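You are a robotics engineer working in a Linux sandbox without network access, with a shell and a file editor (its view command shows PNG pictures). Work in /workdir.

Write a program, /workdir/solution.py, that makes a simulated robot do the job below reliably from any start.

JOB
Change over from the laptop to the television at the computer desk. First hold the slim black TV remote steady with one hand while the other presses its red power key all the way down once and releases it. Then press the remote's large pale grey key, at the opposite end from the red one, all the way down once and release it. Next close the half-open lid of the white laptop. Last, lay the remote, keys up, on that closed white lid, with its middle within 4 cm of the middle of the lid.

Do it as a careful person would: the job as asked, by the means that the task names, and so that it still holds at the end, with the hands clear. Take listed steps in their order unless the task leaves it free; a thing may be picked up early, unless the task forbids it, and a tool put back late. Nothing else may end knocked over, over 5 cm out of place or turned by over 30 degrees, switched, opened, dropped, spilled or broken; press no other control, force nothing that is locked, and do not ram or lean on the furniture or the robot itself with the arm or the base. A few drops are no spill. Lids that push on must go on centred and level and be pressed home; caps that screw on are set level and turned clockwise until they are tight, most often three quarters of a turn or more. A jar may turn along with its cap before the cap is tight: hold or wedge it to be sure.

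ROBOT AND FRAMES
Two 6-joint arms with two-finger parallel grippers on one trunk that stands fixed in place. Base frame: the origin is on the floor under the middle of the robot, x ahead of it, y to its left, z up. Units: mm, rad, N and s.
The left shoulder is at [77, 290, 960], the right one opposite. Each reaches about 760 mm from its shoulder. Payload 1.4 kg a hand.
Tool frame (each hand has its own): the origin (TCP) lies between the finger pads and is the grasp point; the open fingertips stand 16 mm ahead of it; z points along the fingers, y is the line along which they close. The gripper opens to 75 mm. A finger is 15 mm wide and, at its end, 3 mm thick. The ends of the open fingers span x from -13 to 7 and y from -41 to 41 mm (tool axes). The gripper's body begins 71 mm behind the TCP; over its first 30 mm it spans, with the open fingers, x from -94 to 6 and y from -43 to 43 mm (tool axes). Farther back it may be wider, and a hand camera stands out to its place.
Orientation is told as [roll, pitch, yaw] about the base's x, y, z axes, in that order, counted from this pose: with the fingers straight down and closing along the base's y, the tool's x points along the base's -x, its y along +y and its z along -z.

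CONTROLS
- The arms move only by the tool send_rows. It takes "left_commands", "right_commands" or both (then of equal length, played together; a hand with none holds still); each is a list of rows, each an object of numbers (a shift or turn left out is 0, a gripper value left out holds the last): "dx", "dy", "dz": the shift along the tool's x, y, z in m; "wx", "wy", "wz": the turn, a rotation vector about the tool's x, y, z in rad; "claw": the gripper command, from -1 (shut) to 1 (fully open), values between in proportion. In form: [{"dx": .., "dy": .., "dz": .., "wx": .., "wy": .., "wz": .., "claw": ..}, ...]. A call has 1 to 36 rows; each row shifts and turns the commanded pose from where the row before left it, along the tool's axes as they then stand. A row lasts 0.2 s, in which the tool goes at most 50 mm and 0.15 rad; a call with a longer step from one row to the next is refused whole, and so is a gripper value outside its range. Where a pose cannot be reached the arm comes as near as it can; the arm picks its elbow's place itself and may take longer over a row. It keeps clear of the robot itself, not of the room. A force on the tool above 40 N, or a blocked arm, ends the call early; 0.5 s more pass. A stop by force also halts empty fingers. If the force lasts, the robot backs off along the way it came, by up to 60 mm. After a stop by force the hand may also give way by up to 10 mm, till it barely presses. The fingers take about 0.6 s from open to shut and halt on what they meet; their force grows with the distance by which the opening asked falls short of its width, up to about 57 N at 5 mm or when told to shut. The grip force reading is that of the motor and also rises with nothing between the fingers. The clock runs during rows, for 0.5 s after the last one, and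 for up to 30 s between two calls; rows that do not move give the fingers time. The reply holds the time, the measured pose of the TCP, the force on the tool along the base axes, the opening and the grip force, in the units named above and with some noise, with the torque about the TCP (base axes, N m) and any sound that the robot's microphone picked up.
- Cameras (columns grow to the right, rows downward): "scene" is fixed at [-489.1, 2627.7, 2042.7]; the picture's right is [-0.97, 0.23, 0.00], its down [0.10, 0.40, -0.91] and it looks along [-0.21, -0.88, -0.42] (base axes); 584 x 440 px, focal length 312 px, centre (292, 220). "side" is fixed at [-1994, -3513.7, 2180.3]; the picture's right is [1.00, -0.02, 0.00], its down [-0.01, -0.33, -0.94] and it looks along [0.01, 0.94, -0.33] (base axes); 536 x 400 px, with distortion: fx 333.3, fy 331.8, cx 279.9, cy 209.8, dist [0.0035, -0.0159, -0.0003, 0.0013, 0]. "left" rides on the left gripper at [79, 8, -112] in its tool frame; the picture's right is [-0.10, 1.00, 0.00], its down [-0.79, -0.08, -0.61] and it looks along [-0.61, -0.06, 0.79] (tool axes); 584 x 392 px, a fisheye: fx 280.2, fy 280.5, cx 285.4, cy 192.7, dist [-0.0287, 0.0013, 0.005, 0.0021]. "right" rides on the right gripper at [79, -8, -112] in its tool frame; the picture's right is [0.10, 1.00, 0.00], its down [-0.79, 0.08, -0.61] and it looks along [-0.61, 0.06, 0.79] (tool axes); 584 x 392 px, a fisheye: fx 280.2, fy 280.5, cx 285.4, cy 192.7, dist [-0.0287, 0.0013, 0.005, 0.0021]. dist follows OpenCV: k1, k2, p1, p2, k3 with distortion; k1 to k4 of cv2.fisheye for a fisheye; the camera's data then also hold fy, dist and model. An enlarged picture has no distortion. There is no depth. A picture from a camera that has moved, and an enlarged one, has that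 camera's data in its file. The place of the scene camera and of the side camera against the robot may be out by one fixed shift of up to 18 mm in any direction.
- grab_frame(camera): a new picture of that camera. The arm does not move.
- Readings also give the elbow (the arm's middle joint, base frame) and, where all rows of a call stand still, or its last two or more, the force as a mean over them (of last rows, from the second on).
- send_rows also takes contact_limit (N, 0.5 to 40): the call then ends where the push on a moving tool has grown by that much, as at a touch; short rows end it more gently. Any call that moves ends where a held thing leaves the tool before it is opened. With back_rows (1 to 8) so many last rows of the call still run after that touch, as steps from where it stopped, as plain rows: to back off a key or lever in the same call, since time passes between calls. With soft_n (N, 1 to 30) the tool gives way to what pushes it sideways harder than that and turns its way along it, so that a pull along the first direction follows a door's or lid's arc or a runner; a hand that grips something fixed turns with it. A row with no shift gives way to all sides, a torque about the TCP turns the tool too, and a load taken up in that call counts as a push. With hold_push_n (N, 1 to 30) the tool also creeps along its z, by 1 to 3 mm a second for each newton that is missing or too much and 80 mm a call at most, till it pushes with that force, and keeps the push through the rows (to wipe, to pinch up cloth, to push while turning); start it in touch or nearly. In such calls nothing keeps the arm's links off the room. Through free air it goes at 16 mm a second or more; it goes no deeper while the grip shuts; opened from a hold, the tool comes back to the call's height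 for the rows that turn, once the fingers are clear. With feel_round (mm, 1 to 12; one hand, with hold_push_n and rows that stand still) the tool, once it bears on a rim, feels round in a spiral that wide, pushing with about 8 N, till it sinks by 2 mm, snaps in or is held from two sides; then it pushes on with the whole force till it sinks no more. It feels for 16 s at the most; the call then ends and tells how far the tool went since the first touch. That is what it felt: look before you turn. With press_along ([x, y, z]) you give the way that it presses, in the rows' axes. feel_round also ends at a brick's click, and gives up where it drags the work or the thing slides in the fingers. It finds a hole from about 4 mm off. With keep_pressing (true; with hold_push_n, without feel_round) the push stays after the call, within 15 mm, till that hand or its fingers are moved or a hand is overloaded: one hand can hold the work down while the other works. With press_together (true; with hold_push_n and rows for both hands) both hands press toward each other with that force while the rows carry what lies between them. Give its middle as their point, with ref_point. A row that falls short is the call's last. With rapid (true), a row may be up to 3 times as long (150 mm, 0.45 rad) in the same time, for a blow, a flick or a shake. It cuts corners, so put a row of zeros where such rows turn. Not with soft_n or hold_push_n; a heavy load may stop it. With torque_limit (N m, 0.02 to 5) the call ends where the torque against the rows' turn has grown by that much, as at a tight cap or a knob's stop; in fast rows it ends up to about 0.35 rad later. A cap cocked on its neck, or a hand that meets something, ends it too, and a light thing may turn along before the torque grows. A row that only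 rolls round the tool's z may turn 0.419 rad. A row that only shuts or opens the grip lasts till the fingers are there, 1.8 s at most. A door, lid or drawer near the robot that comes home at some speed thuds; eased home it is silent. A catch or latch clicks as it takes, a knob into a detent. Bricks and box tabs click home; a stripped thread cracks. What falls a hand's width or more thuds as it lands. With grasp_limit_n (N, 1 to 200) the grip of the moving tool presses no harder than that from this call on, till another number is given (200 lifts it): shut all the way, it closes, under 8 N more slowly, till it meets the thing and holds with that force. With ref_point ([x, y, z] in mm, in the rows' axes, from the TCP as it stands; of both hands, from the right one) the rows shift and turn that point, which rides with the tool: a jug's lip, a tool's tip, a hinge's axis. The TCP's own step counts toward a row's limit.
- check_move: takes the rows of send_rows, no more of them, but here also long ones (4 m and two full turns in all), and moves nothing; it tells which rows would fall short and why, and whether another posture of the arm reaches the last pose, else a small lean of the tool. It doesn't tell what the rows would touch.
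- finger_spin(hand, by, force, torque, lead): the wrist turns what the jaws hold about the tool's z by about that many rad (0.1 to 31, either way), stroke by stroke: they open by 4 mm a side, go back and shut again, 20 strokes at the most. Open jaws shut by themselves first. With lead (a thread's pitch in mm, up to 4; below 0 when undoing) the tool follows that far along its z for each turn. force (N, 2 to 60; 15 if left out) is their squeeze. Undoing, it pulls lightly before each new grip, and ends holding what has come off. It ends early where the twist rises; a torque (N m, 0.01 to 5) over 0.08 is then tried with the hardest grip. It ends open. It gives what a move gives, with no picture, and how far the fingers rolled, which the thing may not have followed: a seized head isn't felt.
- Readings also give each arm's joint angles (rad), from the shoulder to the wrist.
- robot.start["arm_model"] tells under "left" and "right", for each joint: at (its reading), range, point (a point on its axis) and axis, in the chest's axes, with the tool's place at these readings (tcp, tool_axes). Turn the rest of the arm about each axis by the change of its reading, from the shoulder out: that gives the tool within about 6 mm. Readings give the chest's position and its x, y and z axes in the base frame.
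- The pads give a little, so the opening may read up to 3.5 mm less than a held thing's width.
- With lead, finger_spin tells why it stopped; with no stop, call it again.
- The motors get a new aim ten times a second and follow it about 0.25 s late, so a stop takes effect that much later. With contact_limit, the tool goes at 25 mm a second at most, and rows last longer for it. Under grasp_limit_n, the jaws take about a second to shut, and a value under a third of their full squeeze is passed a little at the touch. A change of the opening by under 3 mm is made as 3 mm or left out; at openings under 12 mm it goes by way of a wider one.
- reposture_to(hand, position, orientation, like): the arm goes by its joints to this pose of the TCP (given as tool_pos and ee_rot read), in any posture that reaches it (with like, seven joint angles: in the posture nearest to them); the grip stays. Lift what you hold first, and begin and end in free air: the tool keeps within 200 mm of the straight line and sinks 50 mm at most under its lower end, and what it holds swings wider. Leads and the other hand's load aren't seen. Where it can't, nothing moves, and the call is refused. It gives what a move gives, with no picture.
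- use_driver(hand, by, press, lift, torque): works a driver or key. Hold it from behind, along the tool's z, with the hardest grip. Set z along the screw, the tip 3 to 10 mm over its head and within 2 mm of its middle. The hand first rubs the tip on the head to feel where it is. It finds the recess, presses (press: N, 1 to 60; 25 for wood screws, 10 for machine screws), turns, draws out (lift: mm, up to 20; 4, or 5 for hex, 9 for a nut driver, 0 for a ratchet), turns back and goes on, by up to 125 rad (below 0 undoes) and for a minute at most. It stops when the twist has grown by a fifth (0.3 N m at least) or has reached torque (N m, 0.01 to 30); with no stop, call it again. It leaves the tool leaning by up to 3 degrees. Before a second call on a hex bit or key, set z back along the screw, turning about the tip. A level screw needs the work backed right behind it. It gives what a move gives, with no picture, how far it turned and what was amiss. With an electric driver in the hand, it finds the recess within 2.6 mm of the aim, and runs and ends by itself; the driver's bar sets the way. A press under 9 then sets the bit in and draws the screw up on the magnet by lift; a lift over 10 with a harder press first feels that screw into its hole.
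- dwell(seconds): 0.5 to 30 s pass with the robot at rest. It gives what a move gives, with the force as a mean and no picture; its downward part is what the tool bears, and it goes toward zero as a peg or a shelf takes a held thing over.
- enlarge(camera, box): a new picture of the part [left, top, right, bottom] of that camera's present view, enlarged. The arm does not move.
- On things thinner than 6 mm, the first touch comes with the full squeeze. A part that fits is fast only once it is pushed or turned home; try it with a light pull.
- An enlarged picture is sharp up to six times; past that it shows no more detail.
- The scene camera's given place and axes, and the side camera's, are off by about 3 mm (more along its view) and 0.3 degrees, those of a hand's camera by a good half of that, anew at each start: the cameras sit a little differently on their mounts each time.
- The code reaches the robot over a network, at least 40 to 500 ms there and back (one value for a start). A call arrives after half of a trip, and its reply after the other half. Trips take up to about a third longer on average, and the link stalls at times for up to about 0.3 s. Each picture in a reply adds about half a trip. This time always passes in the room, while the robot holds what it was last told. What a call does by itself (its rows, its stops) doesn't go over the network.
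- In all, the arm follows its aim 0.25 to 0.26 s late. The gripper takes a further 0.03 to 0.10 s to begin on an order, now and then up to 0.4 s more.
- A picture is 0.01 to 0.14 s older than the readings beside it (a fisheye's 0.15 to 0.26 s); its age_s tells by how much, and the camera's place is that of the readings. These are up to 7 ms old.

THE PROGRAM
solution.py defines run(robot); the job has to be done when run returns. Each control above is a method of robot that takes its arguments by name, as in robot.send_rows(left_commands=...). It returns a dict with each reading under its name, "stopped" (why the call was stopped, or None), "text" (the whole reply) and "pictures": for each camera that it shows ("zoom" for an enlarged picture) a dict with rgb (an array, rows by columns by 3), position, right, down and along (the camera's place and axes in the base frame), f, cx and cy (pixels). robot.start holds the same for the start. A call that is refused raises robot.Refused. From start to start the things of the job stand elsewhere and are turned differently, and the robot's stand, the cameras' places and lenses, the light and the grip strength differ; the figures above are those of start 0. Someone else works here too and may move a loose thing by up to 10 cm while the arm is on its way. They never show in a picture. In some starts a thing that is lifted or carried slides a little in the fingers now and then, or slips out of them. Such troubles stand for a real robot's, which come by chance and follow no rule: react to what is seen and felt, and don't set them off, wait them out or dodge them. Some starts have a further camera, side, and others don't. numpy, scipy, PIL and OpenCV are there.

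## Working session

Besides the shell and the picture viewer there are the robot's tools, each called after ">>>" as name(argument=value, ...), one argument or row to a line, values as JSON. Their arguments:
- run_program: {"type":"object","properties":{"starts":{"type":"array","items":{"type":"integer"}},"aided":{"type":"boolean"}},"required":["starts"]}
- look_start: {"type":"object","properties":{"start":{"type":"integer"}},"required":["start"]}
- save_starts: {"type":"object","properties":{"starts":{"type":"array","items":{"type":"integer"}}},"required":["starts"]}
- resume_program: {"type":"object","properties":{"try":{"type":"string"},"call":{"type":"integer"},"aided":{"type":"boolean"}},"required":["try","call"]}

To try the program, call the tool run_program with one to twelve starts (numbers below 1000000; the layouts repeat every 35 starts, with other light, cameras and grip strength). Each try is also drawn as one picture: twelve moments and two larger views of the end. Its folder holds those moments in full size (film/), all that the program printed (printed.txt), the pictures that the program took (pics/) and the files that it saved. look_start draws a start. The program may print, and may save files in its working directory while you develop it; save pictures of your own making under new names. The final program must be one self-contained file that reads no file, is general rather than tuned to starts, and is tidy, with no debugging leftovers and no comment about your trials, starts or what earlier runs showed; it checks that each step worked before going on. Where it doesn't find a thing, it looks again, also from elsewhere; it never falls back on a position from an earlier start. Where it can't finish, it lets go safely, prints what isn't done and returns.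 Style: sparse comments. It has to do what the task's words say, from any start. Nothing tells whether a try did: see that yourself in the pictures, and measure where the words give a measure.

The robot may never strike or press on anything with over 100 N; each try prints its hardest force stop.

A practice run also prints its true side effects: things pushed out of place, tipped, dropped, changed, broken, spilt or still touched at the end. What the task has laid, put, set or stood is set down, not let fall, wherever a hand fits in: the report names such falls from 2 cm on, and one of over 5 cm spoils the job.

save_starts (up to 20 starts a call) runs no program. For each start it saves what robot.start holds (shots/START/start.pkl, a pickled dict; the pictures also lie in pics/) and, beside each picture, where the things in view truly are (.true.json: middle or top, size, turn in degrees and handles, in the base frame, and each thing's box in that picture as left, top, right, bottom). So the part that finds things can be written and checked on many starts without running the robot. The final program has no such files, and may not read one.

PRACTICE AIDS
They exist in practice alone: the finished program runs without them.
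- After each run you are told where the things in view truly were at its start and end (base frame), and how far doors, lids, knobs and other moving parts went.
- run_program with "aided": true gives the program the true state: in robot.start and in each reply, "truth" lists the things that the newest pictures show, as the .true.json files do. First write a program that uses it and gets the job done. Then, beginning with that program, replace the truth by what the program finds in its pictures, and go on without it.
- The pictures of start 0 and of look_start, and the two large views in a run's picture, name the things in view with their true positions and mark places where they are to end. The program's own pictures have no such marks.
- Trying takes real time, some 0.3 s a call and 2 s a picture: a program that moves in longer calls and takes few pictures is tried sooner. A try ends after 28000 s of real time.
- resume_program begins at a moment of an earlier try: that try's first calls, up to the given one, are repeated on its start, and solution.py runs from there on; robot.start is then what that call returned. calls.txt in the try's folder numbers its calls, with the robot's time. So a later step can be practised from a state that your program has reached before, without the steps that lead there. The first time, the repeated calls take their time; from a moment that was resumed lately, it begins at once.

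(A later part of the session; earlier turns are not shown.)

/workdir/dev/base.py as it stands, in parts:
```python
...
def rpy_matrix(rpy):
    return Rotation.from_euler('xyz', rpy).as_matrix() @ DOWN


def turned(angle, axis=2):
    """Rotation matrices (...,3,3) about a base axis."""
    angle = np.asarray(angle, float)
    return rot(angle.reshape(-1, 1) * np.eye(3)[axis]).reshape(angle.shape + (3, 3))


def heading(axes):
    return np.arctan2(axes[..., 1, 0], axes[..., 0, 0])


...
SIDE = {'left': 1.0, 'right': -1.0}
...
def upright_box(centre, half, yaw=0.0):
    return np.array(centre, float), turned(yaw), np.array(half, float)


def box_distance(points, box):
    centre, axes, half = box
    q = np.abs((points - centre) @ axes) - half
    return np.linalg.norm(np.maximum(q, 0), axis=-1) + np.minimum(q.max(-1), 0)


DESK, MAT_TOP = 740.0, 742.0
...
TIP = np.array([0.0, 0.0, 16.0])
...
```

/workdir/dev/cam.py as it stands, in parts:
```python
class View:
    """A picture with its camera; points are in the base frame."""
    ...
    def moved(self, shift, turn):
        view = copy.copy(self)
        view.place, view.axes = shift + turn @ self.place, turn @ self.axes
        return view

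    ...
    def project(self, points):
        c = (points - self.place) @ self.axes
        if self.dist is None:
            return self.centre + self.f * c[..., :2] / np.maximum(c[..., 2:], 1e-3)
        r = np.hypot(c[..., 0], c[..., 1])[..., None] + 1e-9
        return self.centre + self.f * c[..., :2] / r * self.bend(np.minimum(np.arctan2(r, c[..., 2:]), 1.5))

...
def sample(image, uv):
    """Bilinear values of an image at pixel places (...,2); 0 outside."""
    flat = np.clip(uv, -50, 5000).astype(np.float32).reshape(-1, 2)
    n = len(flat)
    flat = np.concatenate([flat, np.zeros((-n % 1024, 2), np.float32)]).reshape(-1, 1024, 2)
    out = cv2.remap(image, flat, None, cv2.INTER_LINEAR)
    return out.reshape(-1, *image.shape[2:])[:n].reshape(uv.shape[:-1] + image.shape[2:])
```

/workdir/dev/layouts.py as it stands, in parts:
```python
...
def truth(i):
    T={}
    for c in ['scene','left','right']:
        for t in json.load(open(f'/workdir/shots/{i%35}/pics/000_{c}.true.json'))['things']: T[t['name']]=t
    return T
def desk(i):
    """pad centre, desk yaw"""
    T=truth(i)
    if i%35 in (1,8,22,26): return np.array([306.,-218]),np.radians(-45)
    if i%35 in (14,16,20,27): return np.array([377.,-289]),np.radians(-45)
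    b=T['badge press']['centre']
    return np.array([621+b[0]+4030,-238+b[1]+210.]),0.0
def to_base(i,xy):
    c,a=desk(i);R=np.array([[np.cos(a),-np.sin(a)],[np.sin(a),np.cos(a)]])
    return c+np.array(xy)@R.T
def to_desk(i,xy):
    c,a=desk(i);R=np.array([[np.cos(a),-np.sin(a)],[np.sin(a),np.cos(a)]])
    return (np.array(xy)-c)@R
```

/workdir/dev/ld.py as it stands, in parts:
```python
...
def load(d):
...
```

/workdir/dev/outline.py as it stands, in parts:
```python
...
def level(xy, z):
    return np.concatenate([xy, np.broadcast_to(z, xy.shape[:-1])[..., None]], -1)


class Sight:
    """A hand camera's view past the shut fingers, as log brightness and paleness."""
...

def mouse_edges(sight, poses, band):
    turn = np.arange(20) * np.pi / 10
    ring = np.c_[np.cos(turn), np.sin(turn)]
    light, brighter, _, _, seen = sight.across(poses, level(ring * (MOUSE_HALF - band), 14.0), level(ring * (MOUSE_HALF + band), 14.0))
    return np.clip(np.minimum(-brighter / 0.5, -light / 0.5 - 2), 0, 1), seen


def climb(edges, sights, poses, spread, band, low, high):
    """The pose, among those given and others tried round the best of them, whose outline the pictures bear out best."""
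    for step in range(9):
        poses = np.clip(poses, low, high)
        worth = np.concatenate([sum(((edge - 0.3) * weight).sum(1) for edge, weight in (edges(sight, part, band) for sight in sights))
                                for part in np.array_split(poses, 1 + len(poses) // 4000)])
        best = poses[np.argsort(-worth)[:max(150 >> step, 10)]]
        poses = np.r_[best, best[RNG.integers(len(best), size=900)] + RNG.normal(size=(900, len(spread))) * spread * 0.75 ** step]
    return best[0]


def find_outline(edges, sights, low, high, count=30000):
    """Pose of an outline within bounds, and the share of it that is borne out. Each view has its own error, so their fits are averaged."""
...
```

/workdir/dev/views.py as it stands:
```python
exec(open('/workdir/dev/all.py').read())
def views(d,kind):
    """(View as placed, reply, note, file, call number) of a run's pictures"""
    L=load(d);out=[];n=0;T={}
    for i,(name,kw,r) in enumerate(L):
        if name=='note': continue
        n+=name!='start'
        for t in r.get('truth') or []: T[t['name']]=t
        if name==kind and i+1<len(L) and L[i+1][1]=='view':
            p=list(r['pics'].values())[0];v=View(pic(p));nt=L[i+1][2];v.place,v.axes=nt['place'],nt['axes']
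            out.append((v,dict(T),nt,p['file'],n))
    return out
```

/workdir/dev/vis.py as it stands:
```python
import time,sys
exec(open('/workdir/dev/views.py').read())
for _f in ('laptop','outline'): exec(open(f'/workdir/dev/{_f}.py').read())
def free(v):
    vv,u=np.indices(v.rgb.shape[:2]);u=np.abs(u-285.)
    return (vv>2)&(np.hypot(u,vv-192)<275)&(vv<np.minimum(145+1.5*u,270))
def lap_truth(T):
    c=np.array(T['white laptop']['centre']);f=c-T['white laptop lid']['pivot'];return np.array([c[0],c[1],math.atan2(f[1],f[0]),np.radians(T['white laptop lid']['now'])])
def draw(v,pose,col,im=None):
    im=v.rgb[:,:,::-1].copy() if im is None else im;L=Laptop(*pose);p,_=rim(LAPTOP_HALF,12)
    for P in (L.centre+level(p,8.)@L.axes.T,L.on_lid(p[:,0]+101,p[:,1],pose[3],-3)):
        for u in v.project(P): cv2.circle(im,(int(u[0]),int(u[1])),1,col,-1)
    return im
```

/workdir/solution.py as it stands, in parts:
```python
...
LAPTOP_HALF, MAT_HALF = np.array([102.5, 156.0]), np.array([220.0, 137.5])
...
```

View /workdir/tmp/m.png

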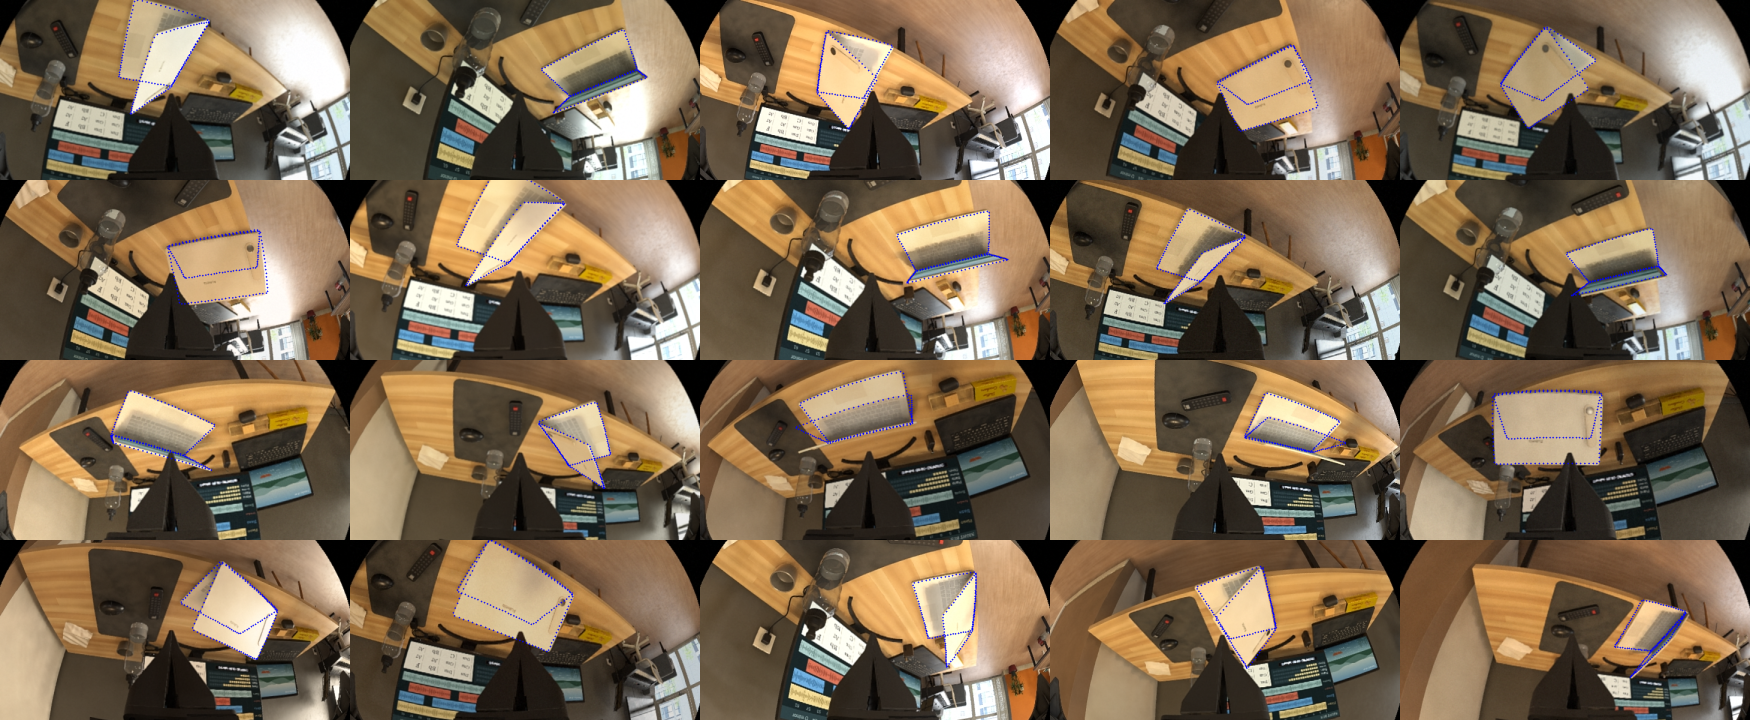

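View /workdir/start0/pics/000_scene.png

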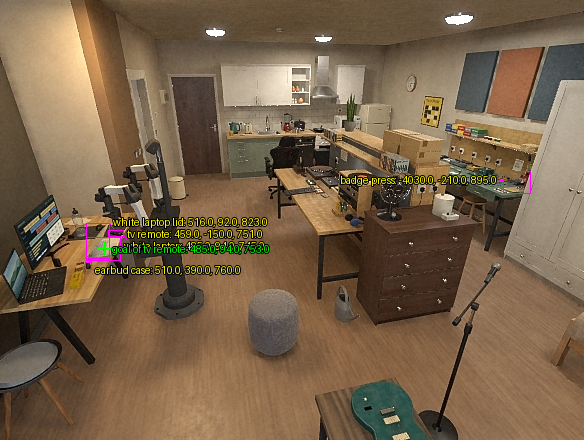

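```bash
cd /workdir && cat dev/all.py dev/layouts.py dev/ld.py; cat > tmp/t1.py <<'E'
exec(open('/workdir/dev/vis.py').read())
np.set_printoptions(precision=1,suppress=True,linewidth=200)
ims=[]
for s in (1,3,6,8,9,14,20,22,27,33):
    V=views(f'/workdir/runs/018_start{s}','grab_frame')
    print(s,len(V),[(x[2]['hand'][0],x[4],round(x[2]['gap'])) for x in V])
E
python3 tmp/t1.py
```

```text
for _f in ('base','cam','remote','ld','layouts'): exec(open(f'/workdir/dev/{_f}.py').read())
np.set_printoptions(precision=1,suppress=True,linewidth=200)
joints=lambda h,p,R:arm_ik(h,p,R)[0]
import json,pickle,numpy as np
def truth(i):
    T={}
    for c in ['scene','left','right']:
        for t in json.load(open(f'/workdir/shots/{i%35}/pics/000_{c}.true.json'))['things']: T[t['name']]=t
    return T
def desk(i):
    """pad centre, desk yaw"""
    T=truth(i)
    if i%35 in (1,8,22,26): return np.array([306.,-218]),np.radians(-45)
    if i%35 in (14,16,20,27): return np.array([377.,-289]),np.radians(-45)
    b=T['badge press']['centre']
    return np.array([621+b[0]+4030,-238+b[1]+210.]),0.0
def to_base(i,xy):
    c,a=desk(i);R=np.array([[np.cos(a),-np.sin(a)],[np.sin(a),np.cos(a)]])
    return c+np.array(xy)@R.T
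def to_desk(i,xy):
    c,a=desk(i);R=np.array([[np.cos(a),-np.sin(a)],[np.sin(a),np.cos(a)]])
    return (np.array(xy)-c)@R
import pickle,glob,cv2,numpy as np,os
def load(d):
    if not os.path.isdir(d): d=glob.glob(f'/workdir/runs/{d}*')[0]
    L=pickle.load(open(d+'/log.pkl','rb'))
    F=sorted(glob.glob(d+'/pics/*.png'),key=lambda f:int(os.path.basename(f).split('_')[0]))
    first=[f for f in F if os.path.basename(f).startswith('000_')];F=[f for f in F if f not in first]
    for n,kw,r in L:
        if n=='note': continue
        for c,p in r['pics'].items():
            f=[x for x in first if c in os.path.basename(x)][0] if n=='start' else F.pop(0)
            assert c in os.path.basename(f),(c,f)
            p['file']=f
    return L
def pic(p):
    p=dict(p);p['rgb']=cv2.imread(p['file'])[:,:,::-1].copy();return p
1 14 [('l', 2, 0), ('r', 5, 0), ('l', 9, 0), ('r', 11, 0), ('l', 95, 0), ('l', 98, 0), ('r', 99, 0), ('l', 111, 0), ('l', 133, 39), ('r', 134, 0), ('r', 143, 0), ('l', 147, 60), ('l', 150, 60), ('r', 151, 0)]
3 10 [('l', 2, 0), ('r', 5, 0), ('l', 9, 0), ('r', 11, 0), ('l', 96, 0), ('l', 99, 0), ('r', 100, 0), ('l', 112, 0), ('l', 172, 0), ('r', 173, 60)]
6 10 [('l', 2, 0), ('r', 5, 0), ('l', 9, 0), ('r', 13, 0), ('l', 103, 0), ('l', 106, 0), ('r', 107, 0), ('l', 119, 0), ('l', 180, 0), ('r', 181, 60)]
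8 13 [('l', 2, 0), ('r', 5, 0), ('l', 9, 0), ('r', 11, 0), ('l', 74, 0), ('l', 77, 0), ('r', 78, 0), ('l', 90, 0), ('r', 93, 0), ('l', 113, 39), ('r', 114, 0), ('l', 124, 60), ('r', 125, 0)]
9 6 [('l', 2, 0), ('r', 5, 0), ('l', 9, 0), ('r', 11, 0), ('l', 94, 60), ('r', 95, 0)]
14 14 [('l', 2, 0), ('r', 5, 0), ('l', 9, 0), ('r', 11, 0), ('l', 20, 60), ('l', 88, 0), ('l', 91, 0), ('r', 92, 0), ('l', 104, 0), ('r', 107, 0), ('l', 129, 39), ('r', 130, 0), ('l', 140, 60), ('r', 141, 0)]
20 14 [('l', 2, 0), ('r', 5, 0), ('l', 9, 0), ('r', 11, 0), ('l', 66, 0), ('l', 69, 0), ('r', 70, 0), ('l', 82, 0), ('l', 101, 39), ('r', 102, 0), ('r', 111, 0), ('l', 115, 60), ('l', 118, 60), ('r', 119, 0)]
22 13 [('l', 2, 0), ('r', 5, 0), ('l', 9, 0), ('r', 11, 0), ('l', 93, 0), ('l', 96, 0), ('r', 97, 0), ('l', 109, 0), ('r', 112, 0), ('l', 133, 39), ('r', 134, 0), ('l', 143, 60), ('r', 144, 0)]
27 13 [('l', 2, 0), ('r', 5, 0), ('l', 9, 0), ('r', 11, 0), ('l', 88, 0), ('l', 91, 0), ('r', 92, 0), ('l', 104, 0), ('r', 107, 0), ('l', 128, 39), ('r', 129, 0), ('l', 138, 60), ('r', 139, 0)]
33 11 [('l', 2, 0), ('r', 5, 0), ('l', 9, 0), ('r', 11, 0), ('r', 23, 60), ('l', 106, 0), ('l', 109, 0), ('r', 110, 0), ('l', 122, 0), ('r', 149, 39), ('l', 150, 0)]
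```

```bash
cd /workdir && cat > tmp/t1.py <<'E'
exec(open('/workdir/dev/vis.py').read())
np.set_printoptions(precision=1,suppress=True,linewidth=200)
ims=[]
for s in (1,3,6,8,9,14,20,22,27,33):
    V=views(f'/workdir/runs/018_start{s}','grab_frame')
    use=[V[2],V[3]]+([V[-1]] if s!=33 else [])
    S=[Sight(x[0],free(x[0])) for x in use]
    t=time.time()
    pose,share=find_outline(mat_edges,S,np.array([250,-400,-1.3]),np.array([800,0,0.6]),12000)
    c,a=desk(s)
    A=turned(pose[2])
    m,ms=find_outline(mouse_edges,S,np.r_[pose[:2]-200,-1.6],np.r_[pose[:2]+200,1.6],20000)
    print(s,'mat err',pose[:2]-c,np.degrees(pose[2]-a)+3,'%.2f'%share,'mouse',m[:2]-to_base(s,[9,-62]),np.degrees(m[2]-a).round(),'%.2f'%ms,'%.1fs'%(time.time()-t))
    for x in (use[0],use[-1]):
        v=x[0];im=v.rgb[:,:,::-1].copy()
        p,_=rim(MAT_HALF,12)
        for u in v.project(level(p,742.)@A.T+np.r_[pose[:2],0]): cv2.circle(im,(int(u[0]),int(u[1])),1,(255,0,0),-1)
        tt=np.arange(20)*np.pi/10
        for u in v.project(level(np.c_[np.cos(tt),np.sin(tt)]*MOUSE_HALF,754.)@turned(m[2]).T+np.r_[m[:2],0]): cv2.circle(im,(int(u[0]),int(u[1])),1,(0,255,0),-1)
        ims.append(cv2.resize(im,(350,235),interpolation=cv2.INTER_AREA))
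cv2.imwrite('tmp/m.png',np.vstack([np.hstack(ims[i:i+5]) for i in range(0,20,5)]))
E
python3 tmp/t1.py
```

```text
1 mat err [0.6 3.4] 0.5616703000473642 0.81 mouse [225.  -23.9] 19.0 0.43 1.0s
3 mat err [-0.5 -9.1] -0.2548221375696538 0.67 mouse [-3.8 -2.9] 73.0 0.45 1.0s
6 mat err [ 8.2 11. ] 2.2935087419594264 0.74 mouse [10.4  3.5] 42.0 0.57 1.5s
8 mat err [3.8 2.6] 0.5799824672659017 0.81 mouse [237.3 -18.2] 10.0 0.37 1.4s
9 mat err [0.6 2.5] -0.09963390940789996 0.74 mouse [ -1.  -11.9] -83.0 0.48 1.0s
14 mat err [1.2 4.1] 0.5561854843286169 0.78 mouse [-10.5  25. ] 62.0 0.65 1.2s
20 mat err [6.4 3.2] 0.699760809171146 0.78 mouse [-3.1  7.7] 82.0 0.52 1.1s
22 mat err [ 4.8 -1.6] 0.9383662276742912 0.81 mouse [ 14.8 155.4] 88.0 0.56 1.0s
27 mat err [ 4.4 -3.6] -0.8725407674021279 0.78 mouse [-7.1  5.6] 67.0 0.68 1.0s
33 mat err [10.  13.2] 1.9735426750081906 0.71 mouse [ 5.8 15.2] -2.0 0.63 0.7s
```

View /workdir/tmp/m.png

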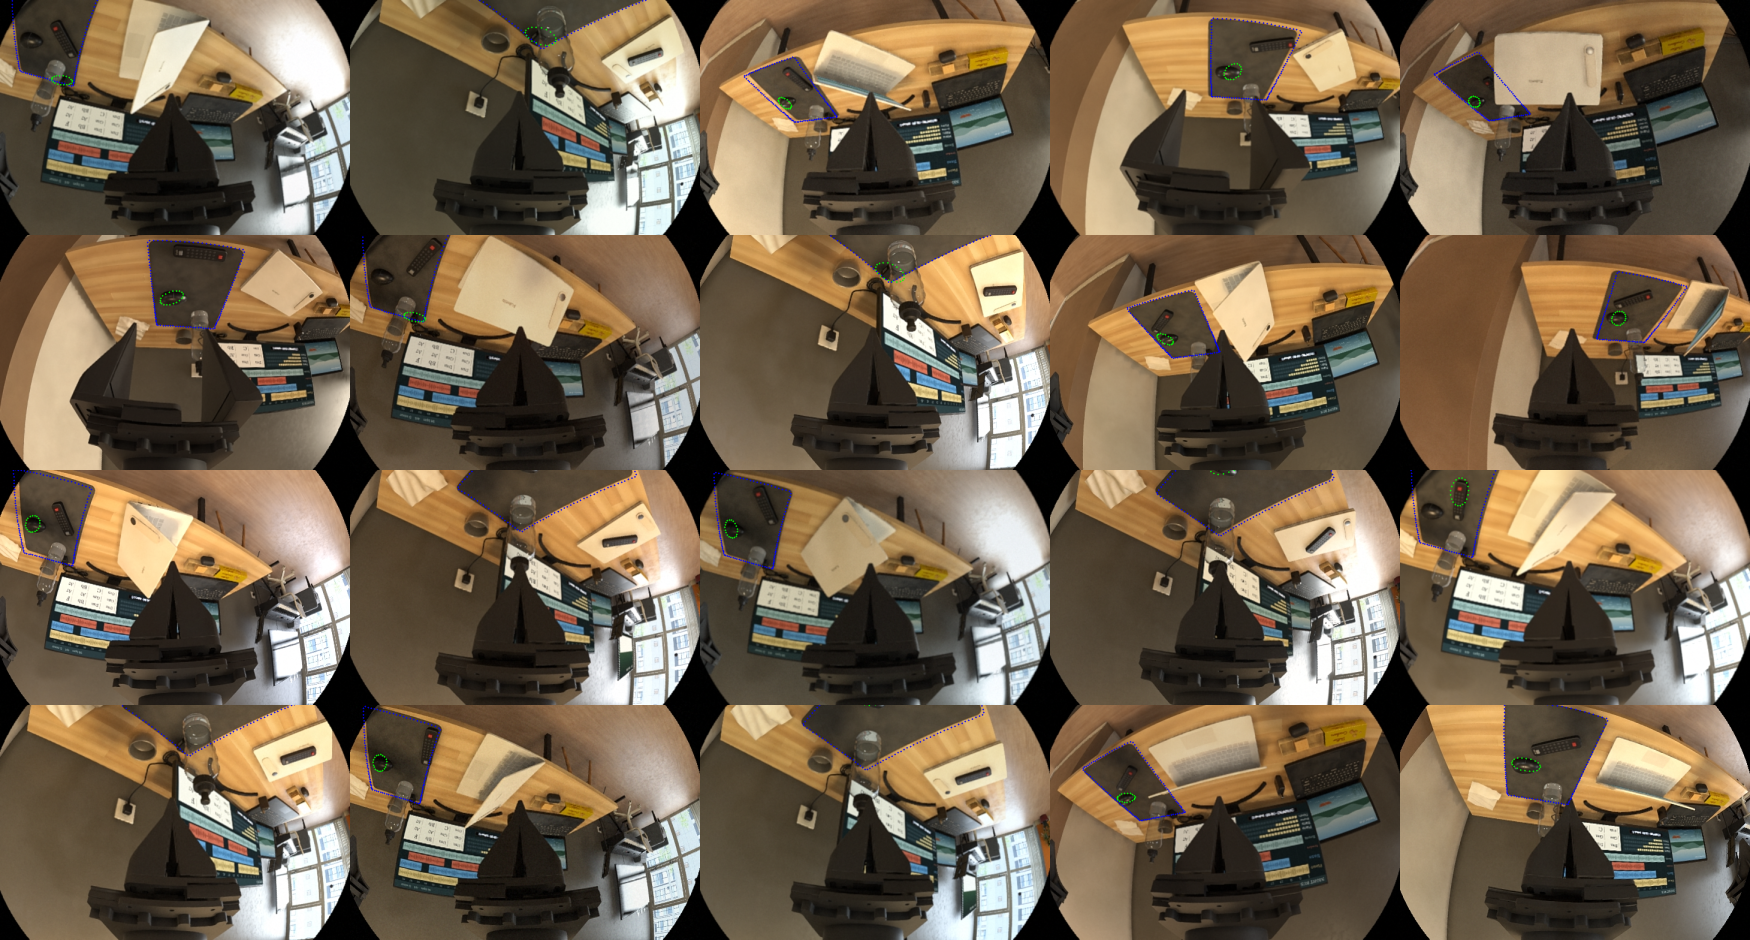

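```bash
cd /workdir && cat > tmp/t2.py <<'E'
exec(open('/workdir/dev/vis.py').read())
np.set_printoptions(precision=1,suppress=True,linewidth=200)
ims=[]
for s in (1,3,6,8,9,14,20,22,27,33):
    V=views(f'/workdir/runs/018_start{s}','grab_frame')
    c,a=desk(s);A=turned(a-np.radians(3))
    row=[]
    for x in (V[1],V[2],V[3]):
        v=x[0];S=Sight(v,free(v))
        X,Y=np.meshgrid(np.arange(-220,221,2.),np.arange(-138,139,2.))
        P=np.r_[c,756]+np.stack([X,Y,0*X],-1)@A.T
        im=sample(S.image,v.project(P));ok=im[...,3]>.99
        g=im[...,0]-(np.median(im[...,0][ok]) if ok.any() else 0)
        row.append(np.clip(170+g*130,0,255)*ok)
    ims.append(np.hstack(row))
cv2.imwrite('tmp/m.png',np.vstack([np.hstack(ims[i:i+2]) for i in range(0,10,2)]).astype(np.uint8))
E
python3 tmp/t2.py
```

```text
(no output)
```

View /workdir/tmp/m.png

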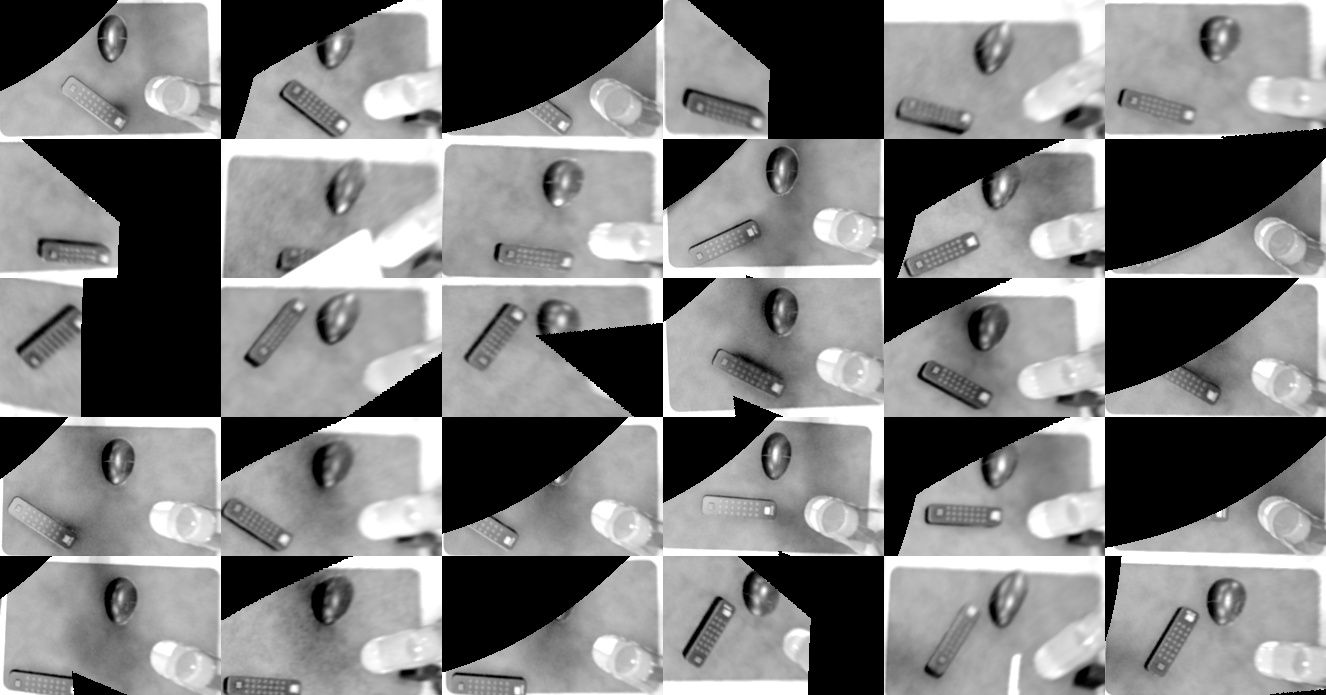

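```bash
cd /workdir && python3 - <<'E'
s=open('dev/outline.py').read()
a=s.index('def mouse_edges');b=s.index('def climb')
new='''def things_on_mat(sight, mat, remote_box):
    """Boxes round the dark things other than the remote that lie on the mat."""
    x, y = np.meshgrid(np.arange(-206, 90, 2.0), np.arange(-126, 127, 2.0))
    points = mat[0] + level(np.stack([x, y], -1), 14.0) @ mat[1].T
    light, _, _, seen = np.moveaxis(sample(sight.image, sight.view.project(points)), -1, 0)
    usable = (seen > 0.99) & (box_distance(points, remote_box) > 14)
    around = cv2.blur(light * usable, (91, 91)) / (cv2.blur(usable.astype(np.float32), (91, 91)) + 1e-6)
    dark = (usable & (light < around - 0.27)).astype(np.uint8)
    dark = cv2.morphologyEx(cv2.morphologyEx(dark, cv2.MORPH_OPEN, np.ones((2, 2))), cv2.MORPH_CLOSE, np.ones((7, 7)))
    boxes = []
    for contour in cv2.findContours(dark, cv2.RETR_EXTERNAL, cv2.CHAIN_APPROX_NONE)[0]:
        places = points[contour[:, 0, 1], contour[:, 0, 0], :2]
        middle, size, turn = cv2.minAreaRect(places.astype(np.float32))
        if min(size) > 25:
            boxes.append(upright_box((*middle, DESK + 20), (size[0] / 2 + 3, size[1] / 2 + 3, 18), math.radians(turn)))
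    return boxes


'''
open('dev/outline.py','w').write(s[:a]+new+s[b:])
E
cat > tmp/t2.py <<'E'
exec(open('/workdir/dev/vis.py').read())
np.set_printoptions(precision=1,suppress=True,linewidth=200)
ims=[]
for s in (1,3,6,8,9,14,20,22,27,33):
    V=views(f'/workdir/runs/018_start{s}','grab_frame')
    c,a=desk(s);A=turned(a-np.radians(3))
    for x in ((V[1],) if a else (V[3],)):
        v=x[0];S=Sight(v,free(v));r=x[1]['tv remote']
        B=things_on_mat(S,(np.r_[c,742],A),upright_box(np.r_[r['centre'][:2],752],(73.5,19,10.5),np.radians(r['yaw']-90)))
        print(s,[(to_desk(s,b[0][:2]),b[2][:2],round(np.degrees(heading(b[1])-a))) for b in B])
E
python3 tmp/t2.py
```

```text
1 [(array([ -8.1, -58.7]), array([50., 22.]), 87)]
3 [(array([  1.7, -63.2]), array([42.6, 46.8]), 42)]
6 [(array([ 14.9, -55.5]), array([40.8, 48.1]), 56)]
8 [(array([28.8, 89.6]), array([27.1, 22.4]), 83), (array([ 14.9, -78.9]), array([51., 34.]), 87)]
9 [(array([-14.4, -60.3]), array([23.9, 41.8]), 23)]
14 [(array([  9.3, -70.6]), array([49., 40.]), 87)]
20 [(array([  7.4, -54. ]), array([46. , 44.2]), 56)]
22 [(array([  5. , -58.3]), array([49., 33.]), 87)]
27 [(array([ 14.7, -44.8]), array([57., 40.]), 87)]
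33 [(array([ 20.6, -47.1]), array([49., 42.]), 87)]
```

```bash
cd /workdir && cat > tmp/t3.py <<'E'
exec(open('/workdir/dev/all.py').read())
for i in range(0,35,3):
    st=pickle.load(open(f'/workdir/shots/{i}/start.pkl','rb'))
    o=[]
    for h in SIDE:
        p,R=np.array(st[h+'_tool_pos']),rpy_matrix(st[h+'_ee_rot']);v=View(st['pictures'][h]).moved(-R.T@p,R.T)
        o.append((v.rgb.shape[:2],v.f,v.centre,v.place,v.project(TIP),p))
    T=truth(i)
    print(i,*o[0],o[1][-2:],to_desk(i,T['white laptop']['centre'][:2]))
print(np.array([to_desk(i,truth(i)['white laptop']['centre'][:2]) for i in range(35)]).T)
E
python3 tmp/t3.py
```

```text
0 (392, 584) [280.2 280.5] [284.9 192.2] [  78.5    7.9 -112.3] [284.5 161.9] [ 306.4  129.  1008.9] (array([284.7, 163.3]), array([ 258.4, -470.8, 1005.6])) [-136.  332.]
3 (392, 584) [280.2 280.5] [284.9 192.2] [  79.7    7.3 -112.7] [286.1 163.7] [ 256.1   91.3 1008.2] (array([284.4, 162.7]), array([ 267.5, -460.2, 1006. ])) [-92. 337.]
6 (392, 584) [280.2 280.5] [284.9 192.2] [  79.5    7.9 -112.5] [284.9 164. ] [ 261.    83.6 1008.6] (array([285.4, 162.8]), array([ 244.1, -482.6, 1006.5])) [-101.  350.]
9 (392, 584) [280.2 280.5] [284.9 192.2] [  79.3    7.7 -112.5] [285.3 163.1] [ 302.1  144.9 1008. ] (array([284.9, 162.3]), array([ 268.2, -451.2, 1004.9])) [-109.  284.]
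12 (392, 584) [280.2 280.5] [284.9 192.2] [  78.8    7.3 -112.3] [286.2 162.6] [ 303.7  133.4 1008.6] (array([284.7, 163.7]), array([ 304.3, -145.3, 1011.7])) [-98. 319.]
15 (392, 584) [280.2 280.5] [284.9 192.2] [  78.5    8.4 -112.4] [283.4 162.1] [ 301.5  140.8 1008.8] (array([285.7, 163.1]), array([ 264. , -457.4, 1005.3])) [-134.  380.]
18 (392, 584) [280.2 280.5] [284.9 192.2] [  79.4    7.8 -112.9] [284.6 163.1] [ 308.5  124.8 1008.9] (array([284.9, 163. ]), array([ 257.4, -469.7, 1006.8])) [-137.  334.]
21 (392, 584) [280.2 280.5] [284.9 192.2] [  79.9    7.5 -112.6] [285.4 164. ] [ 252.8  102.7 1008. ] (array([284.6, 162.3]), array([ 259. , -465.8, 1007.3])) [-112.  341.]
24 (392, 584) [280.2 280.5] [284.9 192.2] [  79.     8.1 -112.5] [284.  163.6] [ 308.1  128.  1008.8] (array([285.2, 163.8]), array([ 264.9, -462.2, 1006.9])) [-98. 341.]
27 (392, 584) [280.2 280.5] [284.9 192.2] [  79.7    7.2 -112.3] [285.8 163.5] [ 257.9   88.  1008.2] (array([284.7, 163. ]), array([ 279.9, -182.7, 1008. ])) [-90.5 371.9]
30 (392, 584) [280.2 280.5] [284.9 192.2] [  78.4    8.  -112.5] [284.1 161.4] [ 286.8  168.1 1008.3] (array([285.4, 163.3]), array([ 275.1, -445.4, 1007.5])) [-71. 345.]
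33 (392, 584) [280.2 280.5] [284.9 192.2] [  78.6    8.7 -112.7] [282.8 162. ] [ 260.6   79.  1008.8] (array([285.6, 163.4]), array([ 251.5, -476.8, 1005.8])) [-70. 343.]
[[-136.   -90.5  -81.   -92.   -88.   -68.  -101.  -100.  -111.7 -109.   -95.   -78.   -98.   -40.   -77.1 -134.   -82.   -85.  -137.   -13.   -79.2 -112.  -118.1  -62.   -98.  -117.   -76.4  -90.5
   -90.   -90.   -71.  -105.  -109.   -70.   -29. ]
 [ 332.   360.6  359.   337.   371.   427.   350.   362.   383.3  284.   346.   337.   319.   325.   382.5  380.   335.2  360.   334.   371.   363.5  341.   342.9  353.   341.   364.   401.6  371.9
   345.   372.   345.   377.   342.   343.   341. ]]
```

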